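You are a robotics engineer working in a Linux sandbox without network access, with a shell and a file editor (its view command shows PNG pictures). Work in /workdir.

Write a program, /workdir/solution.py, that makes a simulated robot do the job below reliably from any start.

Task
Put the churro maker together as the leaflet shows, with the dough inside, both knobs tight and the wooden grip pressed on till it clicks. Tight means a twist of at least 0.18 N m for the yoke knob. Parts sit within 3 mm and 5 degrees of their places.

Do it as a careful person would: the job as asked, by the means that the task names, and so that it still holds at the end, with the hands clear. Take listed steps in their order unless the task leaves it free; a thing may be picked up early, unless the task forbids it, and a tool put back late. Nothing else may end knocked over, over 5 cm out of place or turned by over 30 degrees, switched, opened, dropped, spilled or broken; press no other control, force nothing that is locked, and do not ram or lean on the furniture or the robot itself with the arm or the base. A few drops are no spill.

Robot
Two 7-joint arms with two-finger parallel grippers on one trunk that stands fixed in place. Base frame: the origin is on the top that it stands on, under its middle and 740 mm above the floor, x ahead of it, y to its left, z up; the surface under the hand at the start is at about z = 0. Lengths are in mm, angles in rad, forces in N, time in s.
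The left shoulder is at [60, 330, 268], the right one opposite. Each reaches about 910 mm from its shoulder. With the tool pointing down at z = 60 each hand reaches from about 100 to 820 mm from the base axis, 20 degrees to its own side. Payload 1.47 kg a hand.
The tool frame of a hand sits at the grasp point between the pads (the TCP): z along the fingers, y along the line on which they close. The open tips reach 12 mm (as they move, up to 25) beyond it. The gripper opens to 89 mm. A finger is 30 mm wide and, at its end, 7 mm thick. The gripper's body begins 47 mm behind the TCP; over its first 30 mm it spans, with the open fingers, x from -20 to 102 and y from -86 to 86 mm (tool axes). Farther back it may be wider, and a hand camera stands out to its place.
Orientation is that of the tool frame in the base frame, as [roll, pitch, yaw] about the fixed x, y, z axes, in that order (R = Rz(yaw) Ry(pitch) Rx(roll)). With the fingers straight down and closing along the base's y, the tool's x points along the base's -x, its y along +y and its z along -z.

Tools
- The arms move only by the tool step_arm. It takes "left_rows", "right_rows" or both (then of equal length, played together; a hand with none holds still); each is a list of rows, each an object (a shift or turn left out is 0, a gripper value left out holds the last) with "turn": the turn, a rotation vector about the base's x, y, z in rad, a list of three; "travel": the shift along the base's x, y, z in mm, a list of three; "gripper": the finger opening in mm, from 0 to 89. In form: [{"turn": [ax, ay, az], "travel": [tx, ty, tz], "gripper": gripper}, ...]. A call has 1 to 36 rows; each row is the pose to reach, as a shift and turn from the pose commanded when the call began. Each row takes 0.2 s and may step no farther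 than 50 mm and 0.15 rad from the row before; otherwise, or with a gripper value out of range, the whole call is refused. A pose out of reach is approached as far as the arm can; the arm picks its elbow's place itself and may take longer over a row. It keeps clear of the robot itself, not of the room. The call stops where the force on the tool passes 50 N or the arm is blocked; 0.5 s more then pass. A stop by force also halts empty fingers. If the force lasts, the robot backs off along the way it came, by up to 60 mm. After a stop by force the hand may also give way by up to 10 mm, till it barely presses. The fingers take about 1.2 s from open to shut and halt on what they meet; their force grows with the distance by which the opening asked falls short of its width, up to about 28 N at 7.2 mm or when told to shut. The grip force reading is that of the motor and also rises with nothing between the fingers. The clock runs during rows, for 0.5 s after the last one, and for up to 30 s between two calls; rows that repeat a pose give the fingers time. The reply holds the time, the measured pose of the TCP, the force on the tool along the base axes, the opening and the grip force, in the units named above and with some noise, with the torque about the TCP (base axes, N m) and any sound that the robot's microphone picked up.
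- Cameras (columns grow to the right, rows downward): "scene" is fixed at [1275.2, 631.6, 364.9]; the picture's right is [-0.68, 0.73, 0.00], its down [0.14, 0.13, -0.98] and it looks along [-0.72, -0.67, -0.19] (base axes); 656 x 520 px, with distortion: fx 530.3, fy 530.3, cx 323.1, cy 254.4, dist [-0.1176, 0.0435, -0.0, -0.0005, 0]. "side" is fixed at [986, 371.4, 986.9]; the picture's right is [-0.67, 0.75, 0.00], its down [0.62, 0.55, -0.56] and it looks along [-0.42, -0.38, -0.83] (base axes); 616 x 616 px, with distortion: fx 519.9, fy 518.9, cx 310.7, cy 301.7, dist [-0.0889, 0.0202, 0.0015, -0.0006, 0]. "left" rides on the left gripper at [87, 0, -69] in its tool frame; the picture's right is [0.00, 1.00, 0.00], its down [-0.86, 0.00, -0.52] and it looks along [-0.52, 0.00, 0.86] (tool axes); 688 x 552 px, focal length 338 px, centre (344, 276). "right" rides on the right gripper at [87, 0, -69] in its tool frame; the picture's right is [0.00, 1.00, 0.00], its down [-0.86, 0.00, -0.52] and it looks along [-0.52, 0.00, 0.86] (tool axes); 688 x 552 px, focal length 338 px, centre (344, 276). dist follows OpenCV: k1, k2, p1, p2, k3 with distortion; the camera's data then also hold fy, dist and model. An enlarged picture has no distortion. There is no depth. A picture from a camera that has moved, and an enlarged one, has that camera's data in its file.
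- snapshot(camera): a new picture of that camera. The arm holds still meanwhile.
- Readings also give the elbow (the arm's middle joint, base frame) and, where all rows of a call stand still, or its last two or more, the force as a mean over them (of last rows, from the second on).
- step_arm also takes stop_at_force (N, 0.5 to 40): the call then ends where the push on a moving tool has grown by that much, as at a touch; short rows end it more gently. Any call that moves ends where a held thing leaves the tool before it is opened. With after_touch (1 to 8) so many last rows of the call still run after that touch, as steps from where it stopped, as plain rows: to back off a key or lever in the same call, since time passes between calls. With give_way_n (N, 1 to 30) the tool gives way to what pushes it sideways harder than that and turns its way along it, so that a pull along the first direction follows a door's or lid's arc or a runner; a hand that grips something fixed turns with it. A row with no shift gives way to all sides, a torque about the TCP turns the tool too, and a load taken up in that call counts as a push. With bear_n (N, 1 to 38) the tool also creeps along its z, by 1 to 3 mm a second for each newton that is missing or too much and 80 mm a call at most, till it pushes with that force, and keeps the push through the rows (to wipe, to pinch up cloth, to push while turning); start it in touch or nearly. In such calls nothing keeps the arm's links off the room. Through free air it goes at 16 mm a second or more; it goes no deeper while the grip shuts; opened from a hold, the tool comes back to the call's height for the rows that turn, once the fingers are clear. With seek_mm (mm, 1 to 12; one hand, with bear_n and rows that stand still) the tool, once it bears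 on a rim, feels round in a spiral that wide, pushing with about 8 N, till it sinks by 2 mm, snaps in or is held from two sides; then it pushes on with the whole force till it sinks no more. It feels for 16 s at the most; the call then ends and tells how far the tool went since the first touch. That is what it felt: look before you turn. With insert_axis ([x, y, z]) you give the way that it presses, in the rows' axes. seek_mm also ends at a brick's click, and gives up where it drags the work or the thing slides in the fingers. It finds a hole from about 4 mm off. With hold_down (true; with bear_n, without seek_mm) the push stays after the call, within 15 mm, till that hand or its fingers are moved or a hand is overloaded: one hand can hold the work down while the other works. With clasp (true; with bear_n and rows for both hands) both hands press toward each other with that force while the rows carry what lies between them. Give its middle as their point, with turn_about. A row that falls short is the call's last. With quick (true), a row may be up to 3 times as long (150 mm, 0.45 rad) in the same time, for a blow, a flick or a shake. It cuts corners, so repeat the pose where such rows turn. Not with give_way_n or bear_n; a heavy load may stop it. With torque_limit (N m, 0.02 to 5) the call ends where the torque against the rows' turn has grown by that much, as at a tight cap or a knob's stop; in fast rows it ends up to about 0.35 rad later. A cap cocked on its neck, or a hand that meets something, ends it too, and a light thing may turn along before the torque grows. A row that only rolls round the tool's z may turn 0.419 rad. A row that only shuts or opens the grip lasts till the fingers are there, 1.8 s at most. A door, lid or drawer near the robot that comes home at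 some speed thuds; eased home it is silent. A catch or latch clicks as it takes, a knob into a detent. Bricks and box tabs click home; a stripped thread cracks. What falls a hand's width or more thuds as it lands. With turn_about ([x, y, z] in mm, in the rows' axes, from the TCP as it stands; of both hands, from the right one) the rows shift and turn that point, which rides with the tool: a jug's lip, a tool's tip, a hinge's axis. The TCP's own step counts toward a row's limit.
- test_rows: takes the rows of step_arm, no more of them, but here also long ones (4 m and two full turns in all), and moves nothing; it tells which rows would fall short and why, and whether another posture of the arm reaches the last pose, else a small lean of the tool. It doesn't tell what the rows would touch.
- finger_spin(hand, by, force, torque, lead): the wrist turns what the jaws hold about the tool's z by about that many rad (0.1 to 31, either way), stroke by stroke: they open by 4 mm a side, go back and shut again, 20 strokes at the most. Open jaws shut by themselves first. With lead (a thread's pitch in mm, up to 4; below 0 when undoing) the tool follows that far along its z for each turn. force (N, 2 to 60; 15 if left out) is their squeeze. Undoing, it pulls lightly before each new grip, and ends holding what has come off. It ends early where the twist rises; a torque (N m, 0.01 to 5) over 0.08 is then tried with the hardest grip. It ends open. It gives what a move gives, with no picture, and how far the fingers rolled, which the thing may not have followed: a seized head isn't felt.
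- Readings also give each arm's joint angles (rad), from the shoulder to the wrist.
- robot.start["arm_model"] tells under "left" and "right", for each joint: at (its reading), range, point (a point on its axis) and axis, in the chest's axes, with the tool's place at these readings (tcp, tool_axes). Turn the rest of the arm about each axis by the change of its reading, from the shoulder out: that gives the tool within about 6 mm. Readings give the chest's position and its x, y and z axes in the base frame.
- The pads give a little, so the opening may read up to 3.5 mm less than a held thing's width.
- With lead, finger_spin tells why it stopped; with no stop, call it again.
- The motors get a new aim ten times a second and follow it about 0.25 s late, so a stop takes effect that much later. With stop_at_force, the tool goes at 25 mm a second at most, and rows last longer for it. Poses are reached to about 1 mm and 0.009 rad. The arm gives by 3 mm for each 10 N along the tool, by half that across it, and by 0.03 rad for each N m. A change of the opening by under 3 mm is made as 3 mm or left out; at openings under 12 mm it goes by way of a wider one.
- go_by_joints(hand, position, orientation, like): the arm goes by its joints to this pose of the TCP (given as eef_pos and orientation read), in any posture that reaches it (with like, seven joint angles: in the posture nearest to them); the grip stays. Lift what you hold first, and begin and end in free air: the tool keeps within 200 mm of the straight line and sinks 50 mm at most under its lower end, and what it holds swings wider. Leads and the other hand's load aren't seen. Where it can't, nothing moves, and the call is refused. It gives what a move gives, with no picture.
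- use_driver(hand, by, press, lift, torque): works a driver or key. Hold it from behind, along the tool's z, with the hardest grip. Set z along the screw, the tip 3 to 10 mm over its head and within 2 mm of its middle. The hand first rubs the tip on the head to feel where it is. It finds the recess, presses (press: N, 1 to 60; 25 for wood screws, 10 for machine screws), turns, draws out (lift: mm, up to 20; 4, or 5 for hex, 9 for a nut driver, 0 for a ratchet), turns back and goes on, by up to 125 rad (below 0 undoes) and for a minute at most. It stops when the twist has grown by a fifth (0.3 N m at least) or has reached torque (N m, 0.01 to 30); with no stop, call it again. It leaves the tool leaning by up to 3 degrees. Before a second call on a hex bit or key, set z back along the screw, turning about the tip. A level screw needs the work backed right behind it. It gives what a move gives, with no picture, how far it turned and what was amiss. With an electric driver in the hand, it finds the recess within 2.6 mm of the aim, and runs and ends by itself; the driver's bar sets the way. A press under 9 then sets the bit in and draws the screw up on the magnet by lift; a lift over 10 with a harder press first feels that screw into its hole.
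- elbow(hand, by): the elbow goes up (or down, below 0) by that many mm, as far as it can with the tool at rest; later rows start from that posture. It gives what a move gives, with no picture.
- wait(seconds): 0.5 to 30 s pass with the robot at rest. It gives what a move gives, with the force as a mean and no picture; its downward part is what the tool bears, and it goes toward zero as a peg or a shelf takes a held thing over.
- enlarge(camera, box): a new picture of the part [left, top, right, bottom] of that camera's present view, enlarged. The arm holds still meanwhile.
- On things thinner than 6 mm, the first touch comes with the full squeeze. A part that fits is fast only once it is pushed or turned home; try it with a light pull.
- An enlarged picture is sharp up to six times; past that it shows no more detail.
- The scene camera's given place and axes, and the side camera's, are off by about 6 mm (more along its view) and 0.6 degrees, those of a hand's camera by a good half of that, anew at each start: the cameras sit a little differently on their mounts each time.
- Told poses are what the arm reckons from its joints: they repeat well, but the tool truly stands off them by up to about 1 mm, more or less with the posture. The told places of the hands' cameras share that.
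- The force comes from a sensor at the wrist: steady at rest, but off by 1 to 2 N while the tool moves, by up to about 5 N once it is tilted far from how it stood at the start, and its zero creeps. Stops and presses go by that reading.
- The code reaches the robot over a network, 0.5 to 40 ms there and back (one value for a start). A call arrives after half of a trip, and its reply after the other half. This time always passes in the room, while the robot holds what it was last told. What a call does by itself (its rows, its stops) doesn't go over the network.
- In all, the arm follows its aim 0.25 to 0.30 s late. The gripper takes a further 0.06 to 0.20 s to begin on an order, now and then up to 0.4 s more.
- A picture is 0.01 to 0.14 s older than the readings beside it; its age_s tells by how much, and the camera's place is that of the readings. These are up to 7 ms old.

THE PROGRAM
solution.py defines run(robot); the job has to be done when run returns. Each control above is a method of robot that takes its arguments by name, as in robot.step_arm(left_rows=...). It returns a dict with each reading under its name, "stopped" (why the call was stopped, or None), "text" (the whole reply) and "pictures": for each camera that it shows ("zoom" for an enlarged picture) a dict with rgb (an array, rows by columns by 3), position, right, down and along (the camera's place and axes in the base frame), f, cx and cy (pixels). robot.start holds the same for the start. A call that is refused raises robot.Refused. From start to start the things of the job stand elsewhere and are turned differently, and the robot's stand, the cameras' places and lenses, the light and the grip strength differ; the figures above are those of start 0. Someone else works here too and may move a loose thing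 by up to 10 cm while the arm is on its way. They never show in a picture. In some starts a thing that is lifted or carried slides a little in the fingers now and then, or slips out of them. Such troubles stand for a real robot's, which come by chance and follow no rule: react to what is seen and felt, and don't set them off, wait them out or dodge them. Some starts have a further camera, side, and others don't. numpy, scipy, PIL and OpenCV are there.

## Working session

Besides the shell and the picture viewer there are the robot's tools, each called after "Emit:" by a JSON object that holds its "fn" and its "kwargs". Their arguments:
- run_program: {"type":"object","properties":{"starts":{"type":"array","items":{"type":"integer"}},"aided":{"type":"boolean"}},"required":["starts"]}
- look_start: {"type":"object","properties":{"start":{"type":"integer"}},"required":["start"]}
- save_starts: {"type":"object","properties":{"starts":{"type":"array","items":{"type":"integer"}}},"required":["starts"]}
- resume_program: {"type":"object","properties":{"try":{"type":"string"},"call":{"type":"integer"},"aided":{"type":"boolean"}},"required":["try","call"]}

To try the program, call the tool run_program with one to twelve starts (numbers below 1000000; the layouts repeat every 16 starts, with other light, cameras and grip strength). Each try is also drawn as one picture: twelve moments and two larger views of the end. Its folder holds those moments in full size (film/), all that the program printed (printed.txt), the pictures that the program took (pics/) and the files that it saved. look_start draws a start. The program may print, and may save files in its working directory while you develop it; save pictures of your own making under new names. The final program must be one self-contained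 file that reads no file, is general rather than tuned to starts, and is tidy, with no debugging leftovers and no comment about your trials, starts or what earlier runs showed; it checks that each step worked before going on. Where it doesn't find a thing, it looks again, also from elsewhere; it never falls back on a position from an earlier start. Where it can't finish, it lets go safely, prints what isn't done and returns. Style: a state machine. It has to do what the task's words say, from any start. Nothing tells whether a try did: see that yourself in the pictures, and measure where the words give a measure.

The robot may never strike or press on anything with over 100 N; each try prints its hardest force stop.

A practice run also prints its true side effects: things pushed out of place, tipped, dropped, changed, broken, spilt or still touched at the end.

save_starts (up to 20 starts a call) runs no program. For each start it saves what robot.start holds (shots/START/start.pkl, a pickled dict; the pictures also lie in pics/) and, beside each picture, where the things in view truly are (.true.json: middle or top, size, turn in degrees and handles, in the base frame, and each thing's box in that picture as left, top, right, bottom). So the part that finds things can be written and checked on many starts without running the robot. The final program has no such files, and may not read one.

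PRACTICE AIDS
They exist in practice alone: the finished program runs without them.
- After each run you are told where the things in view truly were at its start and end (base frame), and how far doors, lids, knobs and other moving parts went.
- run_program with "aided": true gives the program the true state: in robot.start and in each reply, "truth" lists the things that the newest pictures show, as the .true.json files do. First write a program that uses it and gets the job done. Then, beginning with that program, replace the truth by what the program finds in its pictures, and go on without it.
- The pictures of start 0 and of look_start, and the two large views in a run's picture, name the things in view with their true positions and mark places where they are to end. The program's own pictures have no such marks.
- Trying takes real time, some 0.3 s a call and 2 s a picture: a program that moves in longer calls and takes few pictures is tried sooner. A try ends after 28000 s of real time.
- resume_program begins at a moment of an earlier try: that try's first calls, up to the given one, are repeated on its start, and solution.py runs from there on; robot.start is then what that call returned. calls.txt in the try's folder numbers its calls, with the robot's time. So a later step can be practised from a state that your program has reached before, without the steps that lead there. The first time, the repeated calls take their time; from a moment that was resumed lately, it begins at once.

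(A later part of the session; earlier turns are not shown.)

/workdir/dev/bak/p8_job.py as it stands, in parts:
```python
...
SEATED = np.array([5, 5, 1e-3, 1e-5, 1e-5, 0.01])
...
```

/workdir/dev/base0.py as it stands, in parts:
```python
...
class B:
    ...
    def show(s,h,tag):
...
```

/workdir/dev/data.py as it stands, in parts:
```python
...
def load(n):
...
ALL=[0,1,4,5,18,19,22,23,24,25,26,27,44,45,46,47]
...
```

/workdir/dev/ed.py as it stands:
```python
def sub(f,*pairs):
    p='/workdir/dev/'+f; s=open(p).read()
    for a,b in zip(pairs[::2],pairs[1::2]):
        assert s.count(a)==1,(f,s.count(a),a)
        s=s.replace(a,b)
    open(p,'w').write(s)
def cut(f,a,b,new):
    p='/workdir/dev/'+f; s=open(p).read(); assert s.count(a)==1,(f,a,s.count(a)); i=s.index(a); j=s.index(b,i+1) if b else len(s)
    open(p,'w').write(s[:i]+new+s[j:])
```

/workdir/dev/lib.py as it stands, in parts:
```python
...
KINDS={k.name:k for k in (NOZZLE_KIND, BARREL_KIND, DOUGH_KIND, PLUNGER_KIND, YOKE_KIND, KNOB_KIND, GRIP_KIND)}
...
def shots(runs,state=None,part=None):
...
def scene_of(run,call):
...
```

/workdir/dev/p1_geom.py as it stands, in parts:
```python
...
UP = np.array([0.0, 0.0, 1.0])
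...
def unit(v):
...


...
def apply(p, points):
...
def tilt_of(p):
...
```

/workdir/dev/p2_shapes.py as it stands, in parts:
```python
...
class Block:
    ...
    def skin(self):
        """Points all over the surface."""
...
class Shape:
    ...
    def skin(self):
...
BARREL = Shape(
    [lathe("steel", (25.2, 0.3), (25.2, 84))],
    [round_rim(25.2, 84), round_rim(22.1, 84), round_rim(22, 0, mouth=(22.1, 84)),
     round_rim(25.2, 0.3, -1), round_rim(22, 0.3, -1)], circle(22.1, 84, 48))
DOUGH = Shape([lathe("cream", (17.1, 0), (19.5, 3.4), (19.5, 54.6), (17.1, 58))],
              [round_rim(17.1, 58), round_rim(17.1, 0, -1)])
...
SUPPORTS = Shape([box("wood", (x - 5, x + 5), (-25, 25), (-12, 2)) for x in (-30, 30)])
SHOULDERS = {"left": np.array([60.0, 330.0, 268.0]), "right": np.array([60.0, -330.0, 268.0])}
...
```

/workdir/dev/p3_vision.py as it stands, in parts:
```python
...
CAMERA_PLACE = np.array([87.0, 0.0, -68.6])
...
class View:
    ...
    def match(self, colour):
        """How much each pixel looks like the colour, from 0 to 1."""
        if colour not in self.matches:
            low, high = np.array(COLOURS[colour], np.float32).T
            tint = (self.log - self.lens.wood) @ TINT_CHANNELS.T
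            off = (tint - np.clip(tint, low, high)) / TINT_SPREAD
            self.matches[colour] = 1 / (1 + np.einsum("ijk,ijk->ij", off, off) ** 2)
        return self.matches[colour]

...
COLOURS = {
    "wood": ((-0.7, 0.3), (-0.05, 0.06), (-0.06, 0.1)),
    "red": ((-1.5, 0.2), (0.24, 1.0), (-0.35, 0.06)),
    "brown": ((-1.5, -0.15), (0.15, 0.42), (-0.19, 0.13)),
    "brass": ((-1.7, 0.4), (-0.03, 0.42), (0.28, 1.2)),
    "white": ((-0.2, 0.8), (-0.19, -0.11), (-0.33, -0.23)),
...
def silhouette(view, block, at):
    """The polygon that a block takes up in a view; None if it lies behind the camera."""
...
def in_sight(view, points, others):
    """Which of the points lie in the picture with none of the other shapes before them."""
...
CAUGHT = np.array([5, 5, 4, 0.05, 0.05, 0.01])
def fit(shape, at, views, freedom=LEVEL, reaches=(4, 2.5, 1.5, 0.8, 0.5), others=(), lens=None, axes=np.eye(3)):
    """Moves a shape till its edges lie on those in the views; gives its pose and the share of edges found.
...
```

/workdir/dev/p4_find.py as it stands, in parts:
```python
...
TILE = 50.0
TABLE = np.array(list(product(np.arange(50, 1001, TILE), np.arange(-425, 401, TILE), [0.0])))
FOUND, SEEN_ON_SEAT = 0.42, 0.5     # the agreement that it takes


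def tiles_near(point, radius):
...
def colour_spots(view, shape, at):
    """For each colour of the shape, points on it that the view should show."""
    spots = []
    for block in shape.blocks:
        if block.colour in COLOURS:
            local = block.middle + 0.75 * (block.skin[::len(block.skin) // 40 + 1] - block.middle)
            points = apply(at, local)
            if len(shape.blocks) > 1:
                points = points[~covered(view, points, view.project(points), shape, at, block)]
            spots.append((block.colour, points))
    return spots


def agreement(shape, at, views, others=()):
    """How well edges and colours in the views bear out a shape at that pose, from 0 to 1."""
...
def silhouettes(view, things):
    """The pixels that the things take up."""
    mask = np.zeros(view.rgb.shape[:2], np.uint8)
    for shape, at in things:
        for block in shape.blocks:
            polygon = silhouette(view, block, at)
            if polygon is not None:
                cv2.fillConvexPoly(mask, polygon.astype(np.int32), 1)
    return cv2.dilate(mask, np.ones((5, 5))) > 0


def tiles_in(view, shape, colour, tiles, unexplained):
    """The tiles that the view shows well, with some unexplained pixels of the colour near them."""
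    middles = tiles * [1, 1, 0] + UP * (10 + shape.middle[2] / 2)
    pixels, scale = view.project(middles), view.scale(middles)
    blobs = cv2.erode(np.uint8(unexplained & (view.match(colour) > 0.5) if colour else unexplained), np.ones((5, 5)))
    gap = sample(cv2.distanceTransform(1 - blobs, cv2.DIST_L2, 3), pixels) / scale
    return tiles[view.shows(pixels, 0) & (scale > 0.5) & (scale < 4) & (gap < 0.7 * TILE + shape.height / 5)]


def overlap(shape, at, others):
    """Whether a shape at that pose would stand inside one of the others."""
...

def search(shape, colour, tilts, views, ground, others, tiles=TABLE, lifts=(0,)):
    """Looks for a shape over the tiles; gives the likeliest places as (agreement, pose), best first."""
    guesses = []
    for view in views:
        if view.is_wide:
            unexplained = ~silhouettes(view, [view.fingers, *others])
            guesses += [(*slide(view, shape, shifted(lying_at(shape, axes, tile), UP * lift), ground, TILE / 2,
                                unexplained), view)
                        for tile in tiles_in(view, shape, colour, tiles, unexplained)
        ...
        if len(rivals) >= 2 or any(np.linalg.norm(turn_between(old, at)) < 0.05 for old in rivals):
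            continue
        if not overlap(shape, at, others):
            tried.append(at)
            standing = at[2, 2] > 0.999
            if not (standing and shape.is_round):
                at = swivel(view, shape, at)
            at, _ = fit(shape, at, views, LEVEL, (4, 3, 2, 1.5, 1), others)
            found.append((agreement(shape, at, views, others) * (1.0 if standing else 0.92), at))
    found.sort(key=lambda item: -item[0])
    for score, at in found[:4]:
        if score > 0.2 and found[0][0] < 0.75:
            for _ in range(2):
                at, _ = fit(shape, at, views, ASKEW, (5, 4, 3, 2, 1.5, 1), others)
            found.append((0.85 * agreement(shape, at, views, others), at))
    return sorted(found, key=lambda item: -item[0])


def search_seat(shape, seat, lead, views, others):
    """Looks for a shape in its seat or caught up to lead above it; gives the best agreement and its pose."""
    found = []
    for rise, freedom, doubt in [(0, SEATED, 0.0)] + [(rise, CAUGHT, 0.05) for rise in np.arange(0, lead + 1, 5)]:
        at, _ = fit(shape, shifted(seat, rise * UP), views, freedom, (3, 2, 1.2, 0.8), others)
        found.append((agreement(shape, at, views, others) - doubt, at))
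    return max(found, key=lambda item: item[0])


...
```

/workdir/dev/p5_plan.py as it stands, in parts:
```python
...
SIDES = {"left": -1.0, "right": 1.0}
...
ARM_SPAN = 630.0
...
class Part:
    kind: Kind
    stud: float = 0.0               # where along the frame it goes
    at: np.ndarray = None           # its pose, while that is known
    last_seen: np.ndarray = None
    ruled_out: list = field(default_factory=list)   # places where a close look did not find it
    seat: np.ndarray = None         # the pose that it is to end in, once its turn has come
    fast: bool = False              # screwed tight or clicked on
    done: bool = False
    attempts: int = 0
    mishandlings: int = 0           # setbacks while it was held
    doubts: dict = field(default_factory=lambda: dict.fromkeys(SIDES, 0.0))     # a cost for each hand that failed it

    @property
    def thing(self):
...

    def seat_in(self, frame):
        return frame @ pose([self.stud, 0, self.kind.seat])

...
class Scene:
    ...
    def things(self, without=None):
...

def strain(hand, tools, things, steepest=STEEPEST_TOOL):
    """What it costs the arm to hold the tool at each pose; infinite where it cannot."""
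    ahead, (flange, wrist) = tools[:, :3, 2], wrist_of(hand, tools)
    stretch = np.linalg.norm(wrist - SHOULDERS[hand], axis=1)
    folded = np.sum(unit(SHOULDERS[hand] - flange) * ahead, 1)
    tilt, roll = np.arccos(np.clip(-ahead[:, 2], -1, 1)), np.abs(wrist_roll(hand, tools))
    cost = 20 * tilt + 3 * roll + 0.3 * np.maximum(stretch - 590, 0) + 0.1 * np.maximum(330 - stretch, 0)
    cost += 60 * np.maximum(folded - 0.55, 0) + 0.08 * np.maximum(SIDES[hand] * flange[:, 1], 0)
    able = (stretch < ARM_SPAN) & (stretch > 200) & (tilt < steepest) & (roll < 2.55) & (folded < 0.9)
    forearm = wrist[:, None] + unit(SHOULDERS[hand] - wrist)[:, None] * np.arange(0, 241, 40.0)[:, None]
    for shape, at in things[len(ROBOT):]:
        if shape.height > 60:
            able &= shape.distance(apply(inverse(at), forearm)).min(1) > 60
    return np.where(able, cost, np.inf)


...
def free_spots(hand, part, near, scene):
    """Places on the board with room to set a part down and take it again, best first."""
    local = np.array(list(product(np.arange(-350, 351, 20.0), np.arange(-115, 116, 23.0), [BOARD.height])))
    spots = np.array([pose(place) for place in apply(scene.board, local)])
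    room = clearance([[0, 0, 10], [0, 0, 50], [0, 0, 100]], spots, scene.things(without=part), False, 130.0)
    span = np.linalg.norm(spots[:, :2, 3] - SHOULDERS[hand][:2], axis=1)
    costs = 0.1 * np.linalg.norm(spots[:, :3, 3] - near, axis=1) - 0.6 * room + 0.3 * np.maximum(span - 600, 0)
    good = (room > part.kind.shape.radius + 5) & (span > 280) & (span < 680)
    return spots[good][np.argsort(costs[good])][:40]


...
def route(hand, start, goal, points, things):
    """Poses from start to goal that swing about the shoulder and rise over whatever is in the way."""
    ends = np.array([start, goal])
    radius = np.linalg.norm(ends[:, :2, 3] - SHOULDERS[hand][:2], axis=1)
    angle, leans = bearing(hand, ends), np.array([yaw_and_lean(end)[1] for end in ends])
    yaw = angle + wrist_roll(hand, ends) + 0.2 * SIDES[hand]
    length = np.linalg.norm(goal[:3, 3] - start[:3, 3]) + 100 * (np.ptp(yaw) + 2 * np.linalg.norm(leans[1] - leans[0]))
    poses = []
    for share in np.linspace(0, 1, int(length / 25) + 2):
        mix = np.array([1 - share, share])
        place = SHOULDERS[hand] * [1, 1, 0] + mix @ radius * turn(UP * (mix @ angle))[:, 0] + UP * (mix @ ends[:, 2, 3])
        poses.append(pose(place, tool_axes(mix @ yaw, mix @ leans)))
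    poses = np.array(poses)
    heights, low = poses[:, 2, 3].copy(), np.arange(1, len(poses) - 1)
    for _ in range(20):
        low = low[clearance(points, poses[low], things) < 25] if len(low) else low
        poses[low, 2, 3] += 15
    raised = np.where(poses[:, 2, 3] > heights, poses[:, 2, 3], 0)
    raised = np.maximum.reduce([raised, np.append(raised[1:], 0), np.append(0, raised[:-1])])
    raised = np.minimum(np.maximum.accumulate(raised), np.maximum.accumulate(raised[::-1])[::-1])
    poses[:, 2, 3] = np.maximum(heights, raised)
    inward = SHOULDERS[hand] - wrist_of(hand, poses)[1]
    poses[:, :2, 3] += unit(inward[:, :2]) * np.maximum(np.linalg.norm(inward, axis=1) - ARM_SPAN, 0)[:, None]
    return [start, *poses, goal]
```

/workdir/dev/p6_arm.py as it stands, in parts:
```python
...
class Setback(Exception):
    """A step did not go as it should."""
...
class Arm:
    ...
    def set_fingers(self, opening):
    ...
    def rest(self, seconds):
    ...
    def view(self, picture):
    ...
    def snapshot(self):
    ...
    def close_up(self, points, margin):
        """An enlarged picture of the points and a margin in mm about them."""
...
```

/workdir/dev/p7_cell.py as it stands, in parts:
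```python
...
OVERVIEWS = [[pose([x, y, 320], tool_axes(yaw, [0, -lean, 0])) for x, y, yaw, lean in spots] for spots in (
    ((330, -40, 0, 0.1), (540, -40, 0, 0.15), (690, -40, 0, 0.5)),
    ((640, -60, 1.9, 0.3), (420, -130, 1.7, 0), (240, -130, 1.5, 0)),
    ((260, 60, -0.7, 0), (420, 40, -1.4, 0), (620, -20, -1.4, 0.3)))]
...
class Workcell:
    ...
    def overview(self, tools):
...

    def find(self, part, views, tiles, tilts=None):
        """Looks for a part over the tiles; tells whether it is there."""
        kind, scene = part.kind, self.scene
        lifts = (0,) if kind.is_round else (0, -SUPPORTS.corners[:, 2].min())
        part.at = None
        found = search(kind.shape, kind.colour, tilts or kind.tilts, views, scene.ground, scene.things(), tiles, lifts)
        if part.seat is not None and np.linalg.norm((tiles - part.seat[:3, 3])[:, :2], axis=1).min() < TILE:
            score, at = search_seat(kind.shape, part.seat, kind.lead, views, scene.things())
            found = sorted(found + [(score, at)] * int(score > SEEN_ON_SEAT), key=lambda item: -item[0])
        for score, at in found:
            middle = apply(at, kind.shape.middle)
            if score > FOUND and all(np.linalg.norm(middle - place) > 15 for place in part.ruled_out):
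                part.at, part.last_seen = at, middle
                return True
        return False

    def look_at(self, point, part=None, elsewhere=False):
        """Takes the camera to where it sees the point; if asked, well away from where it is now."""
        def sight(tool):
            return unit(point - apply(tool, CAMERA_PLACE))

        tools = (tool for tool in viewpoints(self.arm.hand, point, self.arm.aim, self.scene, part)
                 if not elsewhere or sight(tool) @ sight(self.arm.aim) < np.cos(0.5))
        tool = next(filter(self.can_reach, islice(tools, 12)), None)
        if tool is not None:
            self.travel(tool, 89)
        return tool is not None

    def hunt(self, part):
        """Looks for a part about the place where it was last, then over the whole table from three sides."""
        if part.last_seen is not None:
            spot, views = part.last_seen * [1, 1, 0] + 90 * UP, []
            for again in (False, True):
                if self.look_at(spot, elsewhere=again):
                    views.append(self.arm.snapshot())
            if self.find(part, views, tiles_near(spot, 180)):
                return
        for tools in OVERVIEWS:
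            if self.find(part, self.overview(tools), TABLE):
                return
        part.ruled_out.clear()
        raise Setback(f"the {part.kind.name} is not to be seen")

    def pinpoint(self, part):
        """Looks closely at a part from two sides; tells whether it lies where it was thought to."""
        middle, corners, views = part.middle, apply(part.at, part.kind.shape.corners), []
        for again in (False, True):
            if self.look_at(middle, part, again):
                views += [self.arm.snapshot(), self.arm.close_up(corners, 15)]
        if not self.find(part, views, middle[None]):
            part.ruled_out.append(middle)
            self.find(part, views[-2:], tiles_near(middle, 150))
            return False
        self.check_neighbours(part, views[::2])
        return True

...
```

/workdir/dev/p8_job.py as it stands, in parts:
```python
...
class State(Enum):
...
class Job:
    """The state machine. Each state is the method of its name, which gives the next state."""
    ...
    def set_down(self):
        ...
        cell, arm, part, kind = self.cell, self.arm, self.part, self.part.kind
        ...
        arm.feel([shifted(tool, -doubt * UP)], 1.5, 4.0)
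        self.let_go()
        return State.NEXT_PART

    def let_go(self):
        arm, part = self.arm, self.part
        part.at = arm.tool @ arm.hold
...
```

```bash
cd /workdir/dev; cat > x.py <<'E'
from lib import *
for n in ALL:
    d=load(n); print(n%16, ' '.join('%s(%d,%d%s)'%(t['name'].split()[-1][:3],t['centre'][0],t['centre'][1],' T%d'%t['tilt'] if t.get('tilt',0)>3 else '') for t in d['truth'] if 'centre' in t))
E
python x.py | sort -n | cut -c1-250; cat t_plan.py
```

```text
0 noz(643,-154) bar(864,-12) dou(634,111) plu(307,-160) bar(310,50) kno(161,-135) kno(263,-11) gri(132,9) fra(510,-55) boa(510,-25) lea(771,-320)
1 noz(732,-145) bar(695,-4) dou(577,55) plu(323,-221 T19) bar(310,50) kno(376,-2) kno(90,-70 T90) gri(180,-135) fra(510,-55) boa(510,-25)
2 noz(734,-81) bar(868,-26) dou(614,65) plu(325,-177) bar(310,50) kno(253,2) kno(241,-132) gri(165,-146) fra(510,-55) boa(510,-25)
3 noz(459,-203) bar(812,-74) dou(736,94) plu(286,-168) bar(310,50) kno(231,-7) kno(129,-105) gri(196,-138) fra(510,-55) boa(510,-25)
4 noz(456,-211 T46) bar(776,18) dou(537,83) plu(550,-180) bar(310,50) kno(175,-129) kno(175,-77) gri(256,-88) fra(510,-55) boa(510,-25)
5 noz(693,-148 T46) bar(814,-22) dou(702,63) plu(306,-148) bar(310,50) kno(180,-180) kno(235,-211 T90) gri(121,-72) fra(510,-55) boa(510,-25)
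6 noz(687,-148) bar(789,-83) dou(573,91) plu(442,-162) bar(310,50) kno(190,-183) kno(146,-45) gri(363,-43) fra(510,-55) boa(510,-25)
7 noz(518,-209) bar(805,-90) dou(742,103) plu(295,-180) bar(310,50) kno(129,10) kno(187,-132) gri(360,-14) fra(510,-55) boa(510,-25)
8 noz(685,-108 T46) bar(762,-17) dou(293,107) plu(447,-213) bar(260,50) kno(137,-87) kno(255,-35) gri(102,-12) fra(460,-55) boa(460,-25)
9 noz(728,-112) bar(845,-66) dou(440,54) plu(613,-180) bar(310,50) kno(270,-100) kno(140,-135) gri(162,1) fra(510,-55) boa(510,-25) lea(814,-326)
10 noz(643,-129 T46) bar(861,2) dou(428,53) plu(381,-138) bar(310,50) kno(212,-171) kno(95,-3) gri(181,-100) fra(510,-55) boa(510,-25)
11 noz(675,-159) bar(698,7) dou(609,119) plu(366,-63) bar(310,50) kno(236,-63) kno(149,-66) gri(272,-136) fra(510,-55) boa(510,-25)
12 noz(681,-134) bar(640,8) dou(595,99) plu(397,-188) bar(260,50) kno(74,-97) kno(330,4) gri(258,-42) fra(460,-55) boa(460,-25) lea(669,-328)
13 noz(649,-167) bar(820,-24) dou(502,60) plu(322,-63) bar(310,50) kno(208,-79) kno(113,-80) gri(194,-168) fra(510,-55) boa(510,-25)
14 noz(624,-151) bar(764,-41) dou(397,52) plu(293,-156) bar(260,50) kno(171,-15) kno(89,-20) gri(131,-92) fra(460,-55) boa(460,-25) lea(630,-333)
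15 noz(478,-181) bar(776,-82) dou(638,77) plu(350,-175) bar(310,50) kno(128,15) kno(268,-134) gri(160,-101) fra(510,-55) boa(510,-25)
from lib import *
import time,pickle
np.set_printoptions(precision=2,suppress=True,linewidth=170)
K={'star nozzle':NOZZLE_KIND,'dough barrel':BARREL_KIND,'roll of dough':DOUGH_KIND,'plunger':PLUNGER_KIND,'yoke bar':YOKE_KIND,'yoke knob':KNOB_KIND,'plunger grip':GRIP_KIND}
try: S=pickle.load(open('/tmp/scenes.pkl','rb'))
except Exception:
    S={}
    for n in ALL:
        d,V,Fs=calibrated(n); F=Fs['right']; B=shifted(F,[0,30,-12]); P=[]
        ground=lambda P: 12.0*(BOARD.distance(apply(inverse(B),P*[1,1,0]+UP*6))<0)
        for name,k in K.items():
            for tr in d['truth']:
                if tr['name']!=name: continue
                at=pose([*tr['centre'][:2],tr['foot_top_z'][0]])
                if tr['tilt']:
                    i=[i for i,x in enumerate(V) if x[0]=='look '+name and np.linalg.norm(V[i+1][2].on_level(V[i+1][2].size/2,20)-tr['centre'])<40][0]
                    at=search(k.shape,k.colour,k.tilts,[x[2] for x in V[i:i+3]],ground,[(FRAME,F)],np.array([tr['centre']]))[0][1]
                P.append((name,at))
        S[n]=(F,B,find_leaflet([v for t,h,v,s in V if t.startswith('survey')]),P)
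    pickle.dump(S,open('/tmp/scenes.pkl','wb'))
def scene_of(n):
    F,B,L,P=S[n]; parts=[Part(K[nm],at=at) for nm,at in P]; sc=Scene(parts); sc.board,sc.frame=B,F
    sc.fixtures+=[(FRAME,F),(LEAFLET,L),(RING,shifted(F,[170,-30,0])),(SUPPORTS,shifted(F,[-200,105,12]))]
    return sc
if __name__=='__main__':
  for n in S:
    sc=scene_of(n); F=sc.frame; line='%2d'%n; t0=time.time()
    for p in sc.parts:
        G=[(next(grasps(h,p,sc),None),h) for h in SIDES]; G=[g for g in G if g[0]]
        if not G: line+=' | %s NONE'%p.kind.name; p.at=None; continue
        g,h=min(G,key=lambda g:g[0].cost)
        line+=' | %s %s %.0f'%(p.kind.name[:3],h[0],g.cost)+(' s%.0f t%.0f r%s'%(180-np.degrees(tilt_of(g.hold.at)),180-np.degrees(tilt_of(g.tool)),g.hold.rest and round(g.hold.rest,1)) if g.hold.rest is not None or g.tool[2,2]>-.999 else '')
        goal=F@pose([56.5*(p.kind is KNOB_KIND)*(1 if p is sc.parts[5] else -1),0,p.kind.seat+(62 if p.kind is DOUGH_KIND else 0)])
        pl=next(placings(h,goal,g.hold.at,p.kind,sc.things(p),max(30,200-goal[2,3])),None)
        line+=' >%.0f'%np.degrees(yaw_and_lean(pl)[0]) if pl is not None else ' >X'
        p.at=F@pose([goal[0,3]-F[0,3],0,p.kind.seat])
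    print(line,'%.0fs'%(time.time()-t0),flush=True)
```

```bash
cd /workdir/dev; cat > x.py <<'E'
from ed import *
sub('p4_find.py',
'''    """For each colour of the shape, points on it that the view should show."""
    spots = []
    for block in shape.blocks:
        if block.colour in COLOURS:
''','''    """For each colour of the shape, points on it that the view should show. Steel mirrors any colour."""
    spots = []
    for block in shape.blocks:
        if block.colour in COLOURS or len(shape.blocks) == 1:
''',
'''    """The pixels that the things take up."""
    mask = np.zeros(view.rgb.shape[:2], np.uint8)
    for shape, at in things:
        for block in shape.blocks:
            polygon = silhouette(view, block, at)
            if polygon is not None:
                cv2.fillConvexPoly(mask, polygon.astype(np.int32), 1)
    return cv2.dilate(mask, np.ones((5, 5))) > 0
''','''    """The pixels that the things take up; of a red block, which a part may lie on, only those that show red."""
    masks = np.zeros((2, *view.rgb.shape[:2]), np.uint8)
    for shape, at in things:
        for block in shape.blocks:
            polygon = silhouette(view, block, at)
            if polygon is not None:
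                cv2.fillConvexPoly(masks[int(block.colour == "red")], polygon.astype(np.int32), 1)
    return cv2.dilate(masks[0] | masks[1] & (view.match("red") > 0.3), np.ones((5, 5))) > 0
''',
'''def search(shape, colour,''','''def credit(shape, at, views, others):
    """The agreement of a pose that a search came upon, cut if it is barely in sight or cannot be."""
    if overlap(shape, at, others):
        return 0.0
    points = apply(at, shape.skin[::len(shape.skin) // 60 + 1])
    exposed = max(in_sight(view, points, [view.fingers, *others]).mean() for view in views)
    return agreement(shape, at, views, others) * min(1.0, exposed / 0.65) ** 2


def search(shape, colour,''',
'''            found.append((agreement(shape, at, views, others) * (1.0 if standing else 0.92), at))''',
'''            found.append((credit(shape, at, views, others) * (1.0 if standing else 0.92), at))''',
'''            found.append((0.85 * agreement(shape, at, views, others), at))''',
'''            found.append((0.85 * credit(shape, at, views, others), at))''')
sub('p3_vision.py','''        """How much each pixel looks like the colour, from 0 to 1."""
''','''        """How much each pixel looks like the colour, from 0 to 1."""
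        if colour not in COLOURS:
            return np.ones(self.rgb.shape[:2], np.float32)
''')
sub('p4_find.py','''np.uint8(unexplained & (view.match(colour) > 0.5) if colour else unexplained)''','''np.uint8(unexplained & (view.match(colour) > 0.5))''')
E
python x.py; cat > t_neg.py <<'E'
from lib import *
import sys,time
np.set_printoptions(precision=0,suppress=True,linewidth=170)
run,name,true=sys.argv[1],sys.argv[2],np.array(eval(sys.argv[3])); k=KINDS[name]
S=[s for s in shots([run],['locate'],[name]) if s['view'].is_wide and s['call']>=int(sys.argv[4])][:int(sys.argv[5])]
for a,b in zip(S[::2],S[1::2]):
    sc=scene_of(run,a['call']); P=[p for p in sc.parts if p.kind is k and not p.done][0]; P.at=None; t0=time.time()
    r=search(k.shape,k.colour,k.tilts,[a['view'],b['view']],sc.ground,sc.things())
    e=[np.linalg.norm((apply(at,k.shape.middle)[:2]-true))<15 for s,at in r]
    print(a['call'],'true %.2f'%max([s for (s,_),x in zip(r,e) if x]+[0]),'false',[(round(float(s),2),apply(at,k.shape.middle).round().tolist(),round(np.degrees(tilt_of(at)))) for (s,at),x in zip(r,e) if not x][:2],'%.0fs'%(time.time()-t0),flush=True)
E
export OMP_NUM_THREADS=1; (python t_neg.py 020_start62 barrel 590,53 90 24 > /tmp/a.txt &  python t_neg.py 020_start49 barrel 695,-4 0 16 > /tmp/b.txt; wait); cat /tmp/a.txt /tmp/b.txt
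```

```text
93 true 0.77 false [(0.48, [258.0, -417.0, 47.0], 17), (0.47, [268.0, -408.0, 25.0], 90)] 31s
99 true 0.00 false [(0.45, [893.0, -82.0, 25.0], 90), (0.45, [893.0, -82.0, 25.0], 90)] 24s
108 true 0.65 false [(0.58, [269.0, 409.0, 25.0], 90), (0.58, [269.0, 409.0, 25.0], 90)] 44s
129 true 0.00 false [(0.36, [174.0, -423.0, 25.0], 93), (0.35, [174.0, -423.0, 25.0], 87)] 36s
139 true 0.66 false [(0.38, [568.0, 108.0, 59.0], 17), (0.34, [568.0, 107.0, 59.0], 17)] 26s
150 true 0.69 false [(0.44, [877.0, 109.0, 47.0], 23), (0.41, [1031.0, 5.0, 47.0], 17)] 25s
164 true 0.00 false [(0.42, [371.0, -412.0, 25.0], 90), (0.42, [371.0, -412.0, 25.0], 90)] 21s
172 true 0.65 false [(0.16, [465.0, 172.0, 47.0], 17), (0.12, [283.0, 173.0, 47.0], 17)] 26s
180 true 0.00 false [(0.46, [986.0, -440.0, 42.0], 0), (0.38, [986.0, -440.0, 41.0], 3)] 13s
204 true 0.69 false [(0.42, [1018.0, 151.0, 47.0], 17), (0.4, [1017.0, 150.0, 48.0], 16)] 26s
214 true 0.00 false [(0.37, [726.0, -219.0, 47.0], 17), (0.34, [726.0, -219.0, 46.0], 18)] 13s
224 true 0.00 false [(0.28, [781.0, -215.0, 25.0], 90), (0.27, [787.0, -215.0, 25.0], 90)] 21s
43 true 0.80 false [(0.53, [310.0, 407.0, 47.0], 17), (0.47, [336.0, -421.0, 47.0], 17)] 24s
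51 true 0.75 false [(0.39, [711.0, 88.0, 37.0], 90), (0.37, [703.0, 77.0, 37.0], 90)] 26s
59 true 0.00 false [(0.47, [521.0, -197.0, 39.0], 92), (0.46, [521.0, -197.0, 39.0], 88)] 21s
67 true 0.00 false [(0.51, [283.0, -451.0, 47.0], 17), (0.5, [283.0, -451.0, 47.0], 17)] 17s
75 true 0.00 false [(0.46, [90.0, -441.0, 25.0], 87), (0.46, [90.0, -441.0, 25.0], 93)] 23s
83 true 0.00 false [(0.51, [136.0, -442.0, 25.0], 90), (0.51, [136.0, -442.0, 25.0], 90)] 23s
95 true 0.00 false [(0.47, [564.0, -246.0, 25.0], 90), (0.47, [564.0, -246.0, 25.0], 90)] 12s
103 true 0.00 false [(0.56, [951.0, -451.0, 47.0], 17), (0.56, [951.0, -451.0, 47.0], 17)] 19s
```

```bash
cd /workdir/dev; cat > x.py <<'E'
from lib import *
for run in ('020_start53','018_start58','018_start52','018_start49','020_start48','020_start49','018_start53'):
    last=None
    for f in sorted(glob.glob('/workdir/runs/%s/shot_*.pkl'%run)):
        d=pickle.load(open(f,'rb')); T={t['name']:t for t in d['truth']}
        if 'roll of dough' in T and 'dough barrel' in T and T['roll of dough']['centre'][2]>80:
            x=(T['roll of dough']['centre'],T['roll of dough']['tilt'],T['roll of dough'].get('size'),T['dough barrel']['centre'])
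            if x!=last: print(run,d['call'],d['state'],d['part'],x)
            last=x
E
python x.py | cut -c1-200; grep -A14 "INSERT dough" ../runs/020_start53/printed.txt | cut -c1-220
```

```text
020_start53 137 insert dough ([510.0, -55.0, 205.0], 0, [39.0, 39.0, 58.0], [511.0, -54.0, 115.0])
020_start53 143 verify dough ([513.0, -51.0, 101.0], 0, [39.0, 39.0, 58.0], [511.0, -53.0, 115.0])
020_start53 380 verify knob ([512.0, -51.0, 101.0], 0, [39.0, 39.0, 58.0], [511.0, -53.0, 115.0])
020_start53 422 verify grip ([512.0, -51.0, 101.0], 0, [39.0, 39.0, 58.0], [511.0, -54.0, 115.0])
018_start58 106 insert dough ([510.0, -54.0, 204.0], 0, [39.0, 39.0, 58.0], [511.0, -54.0, 115.0])
018_start58 112 verify dough ([511.0, -54.0, 101.0], 0, [39.0, 39.0, 58.0], [511.0, -54.0, 115.0])
018_start58 356 verify grip ([511.0, -54.0, 101.0], 0, [39.0, 39.0, 58.0], [510.0, -54.0, 115.0])
018_start52 106 insert dough ([510.0, -55.0, 205.0], 0, [39.0, 39.0, 58.0], [511.0, -55.0, 115.0])
018_start52 112 verify dough ([512.0, -54.0, 101.0], 0, [39.0, 39.0, 58.0], [511.0, -55.0, 115.0])
018_start52 223 verify knob ([512.0, -54.0, 101.0], 0, [39.0, 39.0, 58.0], [512.0, -55.0, 115.0])
018_start52 260 verify grip ([512.0, -54.0, 95.0], 0, [39.0, 39.0, 58.0], [511.0, -54.0, 115.0])
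018_start49 128 insert dough ([510.0, -55.0, 205.0], 0, [39.0, 39.0, 58.0], [511.0, -55.0, 115.0])
018_start49 134 verify dough ([509.0, -54.0, 101.0], 0, [39.0, 39.0, 58.0], [510.0, -55.0, 115.0])
020_start48 167 insert dough ([509.0, -55.0, 205.0], 180, [39.0, 39.0, 58.0], [512.0, -53.0, 115.0])
020_start48 173 verify dough ([509.0, -54.0, 101.0], 180, [39.0, 39.0, 58.0], [511.0, -53.0, 115.0])
020_start48 197 verify plunger ([509.0, -54.0, 101.0], 180, [39.0, 39.0, 58.0], [510.0, -54.0, 115.0])
020_start49 202 insert dough ([511.0, -54.0, 205.0], 0, [39.0, 39.0, 58.0], [511.0, -54.0, 115.0])
020_start49 208 verify dough ([511.0, -56.0, 101.0], 0, [39.0, 39.0, 58.0], [511.0, -54.0, 115.0])
018_start53 137 insert dough ([510.0, -54.0, 200.0], 0, [39.0, 39.0, 58.0], [512.0, -54.0, 115.0])
018_start53 143 verify dough ([512.0, -52.0, 101.0], 0, [39.0, 39.0, 58.0], [512.0, -54.0, 115.0])
[ 264.9 #136 cpu 117] INSERT dough left
    fit_024 dough 0.84 [509.1 -54.9 175.8] tilt 0.2 yaw -50 | in tool [-0.3  0.1 62.4] tilt 0.1 yaw 0 | true err [-0.8  0.1 -0.2] tilt 0
    fit_025 dough 0.92 [510.  -55.8 176.5] tilt 0.3 yaw -50 | in tool [ 1.   0.  61.7] tilt 0.2 yaw -0 | true err [-0.  -0.7  0.5] tilt 0
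    fit_026 barrel 0.92 [510.5 -54.   72.3] tilt 0.0 yaw -0 | in tool [ -0.3  -1.9 165.9] tilt 0.2 yaw -50 | true err [-0.5  0.  -0.5] tilt 0
    #140 step_arm p [510.3, -53.6, 184.1] F [-0.1, 0.5, -0.8] T [-0.08, -0.02, 0.0] w 34.4 sq 4.1 []
[ 271.9 #140 cpu 117] RELEASE dough left
[ 275.2 #142 cpu 117] VERIFY dough left
    fit_027 dough 0.85 [511.9 -51.2  72. ] tilt 0.0 yaw -0 | in tool [ -0.7  -2.  148.1] tilt 0.4 yaw -50 | true err [-1.1 -0.2  0. ] tilt 0
    fit_028 dough 0.86 [512.1 -51.   72. ] tilt 0.3 yaw -0 | in tool [ -0.7  -2.3 148.1] tilt 0.2 yaw -50 | true err [-1.  -0.1 -0. ] tilt 0
[ 275.2 #143 cpu 117] NEXT_PART dough left
[ 275.2 #143 cpu 117] LOCATE plunger left
    search plunger [(0.83, [306.0, -148.0, 57.0], 0), (0.4, [298.0, -157.0, 61.0], 19), (0.4, [298.0, -157.0, 61.0], 19)]
    at [ 305.6 -147.8   12. ] tilt 0.0 yaw 3  | true err [-0.4  0.2  0. ] tilt 0
[ 283.3 #151 cpu 122] GRASP plunger left
    fit_029 plunger 0.79 [ 305.7 -147.8   12. ] tilt 0.0 yaw 6 | in tool [  0.3  -0.5 129.8] tilt 0.1 yaw -84 | true err [-0.3  0.2  0. ] tilt 0
```

```bash
cd /workdir/dev; cat > x.py <<'E'
from ed import *
sub('p4_find.py',
'''TABLE = np.array(list(product(np.arange(50, 1001, TILE), np.arange(-425, 401, TILE), [0.0])))
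FOUND, SEEN_ON_SEAT = 0.42, 0.5     # the agreement that it takes
''','''TABLE = np.array(list(product(np.arange(50, 1001, TILE), np.arange(-375, 376, TILE), [0.0])))
FOUND, SEEN_ON_SEAT, SURE = 0.42, 0.5, 0.6      # the agreement that it takes
''','(rise, CAUGHT, 0.05)','(rise, CAUGHT, 0.1)')
sub('p5_plan.py',
'''def strain(hand,''','''def room_to_other_arm(hand, tools):
    """How far each pose keeps the hand from the other arm's base and shoulder, and the way to more room."""
    probes = np.array([[0, 0, 0], [0, 0, -247], CAMERA_PLACE])
    away = (probes @ np.swapaxes(tools[:, :3, :3], 1, 2) + tools[:, None, :3, 3])[..., :2] - (60, 275 * SIDES[hand])
    return (np.linalg.norm(away, axis=2) - (140, 140, 105)).min(1), unit(away[:, 0])


def strain(hand,''',
'''    able = (stretch < ARM_SPAN) & (stretch > 200) & (tilt < steepest) & (roll < 2.55) & (folded < 0.9)
''','''    room = room_to_other_arm(hand, tools)[0]
    cost += 0.3 * np.maximum(40 - room, 0)
    able = (stretch < ARM_SPAN) & (stretch > 200) & (tilt < steepest) & (roll < 2.55) & (folded < 0.9) & (room > 0)
''',
'''    poses = np.array(poses)
    heights''','''    poses = np.array(poses)
    room, away = room_to_other_arm(hand, poses[1:-1])
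    poses[1:-1, :2, 3] += away * np.maximum(25 - room, 0)[:, None]
    heights''',
'''    costs = 0.1 * np.linalg.norm(spots[:, :3, 3] - near, axis=1) - 0.6 * room + 0.3 * np.maximum(span - 600, 0)
''','''    costs = 0.1 * np.linalg.norm(spots[:, :3, 3] - near, axis=1) - 0.6 * room + 0.3 * np.maximum(span - 600, 0)
    for place, berth in [(shoulder, 380) for shoulder in SHOULDERS.values()] + [(old, 100) for old in part.laid_at]:
        costs += 0.3 * np.maximum(berth - np.linalg.norm((spots[:, :3, 3] - place)[:, :2], axis=1), 0)
''',
'''    seat: np.ndarray = None  ''','''    laid_at: list = field(default_factory=list)     # places where it was set down to be taken anew
    seat: np.ndarray = None  ''')
cut('p7_cell.py','    def find(self','    def look_at','''    def sighting(self, part, views, tiles, tilts=None):
        """The likeliest pose of a part over the tiles, with its agreement."""
        kind, scene, others = part.kind, self.scene, self.scene.things(without=part)
        lifts = (0,) if kind.is_round else (0, -SUPPORTS.corners[:, 2].min())
        found = search(kind.shape, kind.colour, tilts or kind.tilts, views, scene.ground, others, tiles, lifts)
        if part.seat is not None and np.linalg.norm((tiles - part.seat[:3, 3])[:, :2], axis=1).min() < TILE:
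            score, at = search_seat(kind.shape, part.seat, kind.lead, views, others)
            found += [(score, at)] if score > SEEN_ON_SEAT else []
        found = [(score, at) for score, at in found
                 if all(np.linalg.norm(apply(at, kind.shape.middle) - place) > 15 for place in part.ruled_out)]
        return max(found, key=lambda item: item[0], default=(0.0, None))

    def find(self, part, views, tiles, tilts=None):
        """Looks for a part over the tiles; tells whether it is there."""
        return part.accept(*self.sighting(part, views, tiles, tilts))

''')
cut('p7_cell.py','    def hunt(self','    def pinpoint','''    def hunt(self, part):
        """Looks for a part about the place where it was last, then over the whole table from three sides."""
        def looks():
            if part.last_seen is not None:
                spot = part.last_seen * [1, 1, 0] + 90 * UP
                views = [self.arm.snapshot() for again in (False, True) if self.look_at(spot, elsewhere=again)]
                yield views, tiles_near(spot, 250)
            for tools in OVERVIEWS:
                yield self.overview(tools), TABLE

        best = (0.0, None)
        for views, tiles in looks():
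            best = max(best, self.sighting(part, views, tiles), key=lambda item: item[0])
            if best[0] > SURE:
                break
        if not part.accept(*best):
            part.ruled_out.clear()
            raise Setback(f"the {part.kind.name} is not to be seen")

''')
sub('p5_plan.py','''    def seat_in(self''','''    def accept(self, score, at):
        """Takes a sighting for true if it is good enough; else the part counts as lost."""
        self.at = at if score > FOUND else None
        if self.at is not None:
            self.last_seen = self.middle
        return self.at is not None

    def seat_in(self''')
sub('p8_job.py','''        self.let_go()
        return State.NEXT_PART
''','''        self.let_go()
        part.laid_at.append(part.middle)
        part.doubts = dict.fromkeys(SIDES, 0.0) if self.taken.hold.rest is not None else part.doubts
        return State.NEXT_PART
''')
E
python x.py; cat > exp.py <<'E'

_V = 0
def _rel(self):
    arm, part = self.arm, self.part
    arm.rest(0.5)
    for w in _WAY: arm.set_fingers(w); print("  w", arm.opening, arm.squeeze)
    self.let_go(); v = arm.close_up(apply(part.seat, DOUGH.corners), 12)
    s, at = search_seat(DOUGH, part.seat, 0, [v], self.scene.things(without=part))
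    b, _ = fit(BARREL, self.parts[1].at, [v], SEATED, (3, 2, 1.2, .8, .5))
    print("RESULT", _WAY, "dough-aim", at[:2, 3] - part.seat[:2, 3], "dough-barrel", at[:2, 3] - b[:2, 3], "dough-frame", at[:2, 3] - arm.frame[:2, 3], [(t["name"], t["centre"]) for t in _T["truth"] if "dough" in t["name"] or "nozzle" in t["name"]])
    return State.END
Job.release = _rel
_WAY = [38]
E
python resume.py 020_start53 136 exp.py
```

```text
1958 ../solution.py
insert left 2
```

Emit:
{"fn": "resume_program", "kwargs": {"try": "020_start53", "call": 136, "aided": true}}

```text
start 53: the program crashed; ended at 265 s after 0 calls; force stops 0; side effects: cm dough is still touched; picture: runs/022_start53/film.png
truly, at the start (base frame, mm): star nozzle middle [693.0, -148.0, 32.0], turned 87.0 degrees; dough barrel middle [814.0, -22.0, 55.0], turned 14.0 degrees; roll of dough middle [702.0, 63.0, 41.0], turned -146.0 degrees; plunger middle [306.0, -148.0, 57.0], turned 132.0 degrees; yoke bar middle [310.0, 50.0, 30.0], turned -180.0 degrees; yoke knob middle [180.0, -180.0, 23.0], turned -28.0 degrees; yoke knob middle [236.0, -211.0, 13.0], turned 2.0 degrees; plunger grip middle [121.0, -72.0, 29.0], turned 100.0 degrees; churro maker frame middle [510.0, -55.0, 98.0], turned -180.0 degrees; churro work board middle [510.0, -25.0, 19.0], turned -180.0 degrees
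truly, at the end (base frame, mm): star nozzle middle [511.0, -54.0, 68.0], turned -74.0 degrees; dough barrel middle [511.0, -54.0, 115.0], turned 25.0 degrees; roll of dough middle [510.0, -55.0, 205.0], turned -161.0 degrees; plunger middle [306.0, -148.0, 57.0], turned 132.0 degrees; yoke bar middle [310.0, 50.0, 30.0], turned -180.0 degrees; yoke knob middle [180.0, -180.0, 23.0], turned -28.0 degrees; yoke knob middle [236.0, -211.0, 13.0], turned 2.0 degrees; plunger grip middle [121.0, -72.0, 29.0], turned 100.0 degrees; churro maker frame middle [510.0, -55.0, 98.0], turned -180.0 degrees; churro work board middle [510.0, -25.0, 19.0], turned -180.0 degrees; leaflet middle [773.0, -322.0, 133.0], turned 179.0 degrees
Traceback (most recent call last):
  File "solution.py", line 1940, in run
    _DROPS["rnd"] = np.random.default_rng(int(robot.start["pictures"]["right"]["rgb"].sum()))
                                              ~~~~~~~~~~~~~~~~~~~~~~~^^^^^^^^^
KeyError: 'right'
```

```bash
cd /workdir/dev; grep -n "def sighting\|def room_to_other_arm\|def credit\|def accept" p*.py; python - <<'E'
from ed import *
sub('dbg.py','''int(robot.start["pictures"]["right"]["rgb"].sum())''','''int(sum(int(p["rgb"].sum()) for p in robot.start["pictures"].values()) + abs(robot.start["left_eef_pos"][0]) * 10)''')
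E
cat exp.py; python resume.py 020_start53 136 exp.py
```

```text
p4_find.py:126:def credit(shape, at, views, others):
p5_plan.py:37:    def accept(self, score, at):
p5_plan.py:116:def room_to_other_arm(hand, tools):
p7_cell.py:115:    def sighting(self, part, views, tiles, tilts=None):

_V = 0
def _rel(self):
    arm, part = self.arm, self.part
    arm.rest(0.5)
    for w in _WAY: arm.set_fingers(w); print("  w", arm.opening, arm.squeeze)
    self.let_go(); v = arm.close_up(apply(part.seat, DOUGH.corners), 12)
    s, at = search_seat(DOUGH, part.seat, 0, [v], self.scene.things(without=part))
    b, _ = fit(BARREL, self.parts[1].at, [v], SEATED, (3, 2, 1.2, .8, .5))
    print("RESULT", _WAY, "dough-aim", at[:2, 3] - part.seat[:2, 3], "dough-barrel", at[:2, 3] - b[:2, 3], "dough-frame", at[:2, 3] - arm.frame[:2, 3], [(t["name"], t["centre"]) for t in _T["truth"] if "dough" in t["name"] or "nozzle" in t["name"]])
    return State.END
Job.release = _rel
_WAY = [38]
1958 ../solution.py
insert left 2
```

Emit:
{"fn": "resume_program", "kwargs": {"try": "020_start53", "call": 136, "aided": true}}

```text
start 53: the program ran to its end; ended at 384 s after 47 calls; force stops 0; side effects: none; picture: runs/023_start53/film.png
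truly, at the start (base frame, mm): star nozzle middle [693.0, -148.0, 32.0], turned 87.0 degrees; dough barrel middle [814.0, -22.0, 55.0], turned 14.0 degrees; roll of dough middle [702.0, 63.0, 41.0], turned -146.0 degrees; plunger middle [306.0, -148.0, 57.0], turned 132.0 degrees; yoke bar middle [310.0, 50.0, 30.0], turned -180.0 degrees; yoke knob middle [180.0, -180.0, 23.0], turned -28.0 degrees; yoke knob middle [236.0, -211.0, 13.0], turned 2.0 degrees; plunger grip middle [121.0, -72.0, 29.0], turned 100.0 degrees; churro maker frame middle [510.0, -55.0, 98.0], turned -180.0 degrees; churro work board middle [510.0, -25.0, 19.0], turned -180.0 degrees
truly, at the end (base frame, mm): star nozzle middle [511.0, -54.0, 68.0], turned -74.0 degrees; dough barrel middle [511.0, -53.0, 115.0], turned 25.0 degrees; roll of dough middle [511.0, -52.0, 101.0], turned -137.0 degrees; plunger middle [306.0, -148.0, 57.0], turned 132.0 degrees; yoke bar middle [310.0, 50.0, 30.0], turned -180.0 degrees; yoke knob middle [180.0, -180.0, 23.0], turned -28.0 degrees; yoke knob middle [236.0, -211.0, 13.0], turned 2.0 degrees; plunger grip middle [121.0, -72.0, 29.0], turned 100.0 degrees; churro maker frame middle [510.0, -55.0, 98.0], turned -180.0 degrees; churro work board middle [510.0, -25.0, 19.0], turned -180.0 degrees; leaflet middle [773.0, -322.0, 133.0], turned 179.0 degrees
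183.5] tilt 0.8 yaw -42 | in tool [-0.5 -0.2 58.5] tilt 0.8 yaw 0 | true err [-30.5 -22.2 171.5] tilt 0
    fit_015 dough 0.21 [611.3  -4.2 187.2] tilt 0.1 yaw -42 | in tool [-0.3 -0.1 54.8] tilt 0.1 yaw 0 | true err [-30.6 -22.2 175.2] tilt 0
    fit_016 dough 0.21 [612.1  -4.8 187.3] tilt 0.5 yaw -42 | in tool [ 0.8 -0.2 54.7] tilt 0.5 yaw 0 | true err [-30.1 -22.6 175.3] tilt 0
INSERT: the dough does not show in the fingers
[   0.0 #137 cpu 1] RECOVER dough left
[ 272.7 #141 cpu 1] NEXT_PART dough left
[ 272.7 #141 cpu 1] LOCATE dough left
    search dough [(0.51, [642.0, 19.0, 41.0], 0), (0.44, [641.0, 19.0, 41.0], 1), (0.41, [636.0, 15.0, 45.0], 20)]
    search dough [(0.62, [642.0, 19.0, 41.0], 0), (0.54, [642.0, 19.0, 43.0], 0), (0.42, [641.0, 13.0, 45.0], 20)]
    search dough [(0.68, [642.0, 19.0, 41.0], 0), (0.63, [642.0, 19.0, 40.0], 0), (0.63, [642.0, 19.0, 40.0], 0)]
    at [642.3  19.2  12. ] tilt 0.0 yaw 3  | true err [ 0.3  1.2 -0. ] tilt 0
[ 350.7 #164 cpu 75] GRASP dough right
    fit_017 dough 0.70 [642.3  19.1  12. ] tilt 0.0 yaw 9 | in tool [-0.2 -0.1 97.5] tilt 0.3 yaw 35 | true err [ 0.3  1.1 -0. ] tilt 0
    #169 step_arm p [642.2, 18.8, 73.7] F [-0.7, 0.0, -0.1] T [0.0, -0.1, 0.01] w 54.7 sq 0.1 []
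    cost 7 hold [-0.1  0.  62.4] tilt 0.0 yaw 0 w 34.0 sq 4.1 F [-0.4  0.2  0.9]
[ 366.7 #171 cpu 75] LIFT dough right
[ 368.1 #172 cpu 75] CARRY dough right
[ 371.9 #174 cpu 75] INSERT dough right
    fit_018 dough 0.90 [509.5 -54.3 176. ] tilt 0.1 yaw 40 | in tool [-0.1  0.  62.3] tilt 0.0 yaw 0 | true err [-0.6  0.6 -0. ] tilt 0
    fit_019 dough 0.93 [510.2 -53.8 176.4] tilt 0.4 yaw 40 | in tool [ 0.8  0.  61.9] tilt 0.3 yaw 0 | true err [0.  1.1 0.4] tilt 0
    fit_020 barrel 0.93 [510.7 -53.   72.3] tilt 0.0 yaw 0 | in tool [  1.5  -0.4 166. ] tilt 0.1 yaw 40 | true err [-0.3  1.  -0.6] tilt 0
    #178 step_arm p [511.0, -52.8, 184.4] F [-0.5, 0.1, -0.5] T [-0.02, -0.07, 0.01] w 34.0 sq 4.6 []
  w 37.6 0.0
    fit_021 dough 0.91 [510.7 -51.7  72. ] tilt 0.0 yaw 0 | in tool [  0.   -1.5 147. ] tilt 0.1 yaw 40 | true err [-0.3  0.3 -0. ] tilt 0
    fit_022 dough 0.93 [509.8 -52.8  71.4] tilt 1.2 yaw 0 | in tool [ -1.3  -1.2 147.6] tilt 1.3 yaw 40 | true err [-0.8 -0.4 -0.6] tilt 0
RESULT [38] dough-aim [-0.04  1.27] dough-barrel [0.02 1.03] dough-frame [1.03 2.62] [('star nozzle', [511.0, -54.0, 68.0]), ('dough barrel', [511.0, -53.0, 115.0]), ('roll of dough', [511.0, -52.0, 101.0])]
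Not done: dough, plunger, yoke, knob, knob, grip
```

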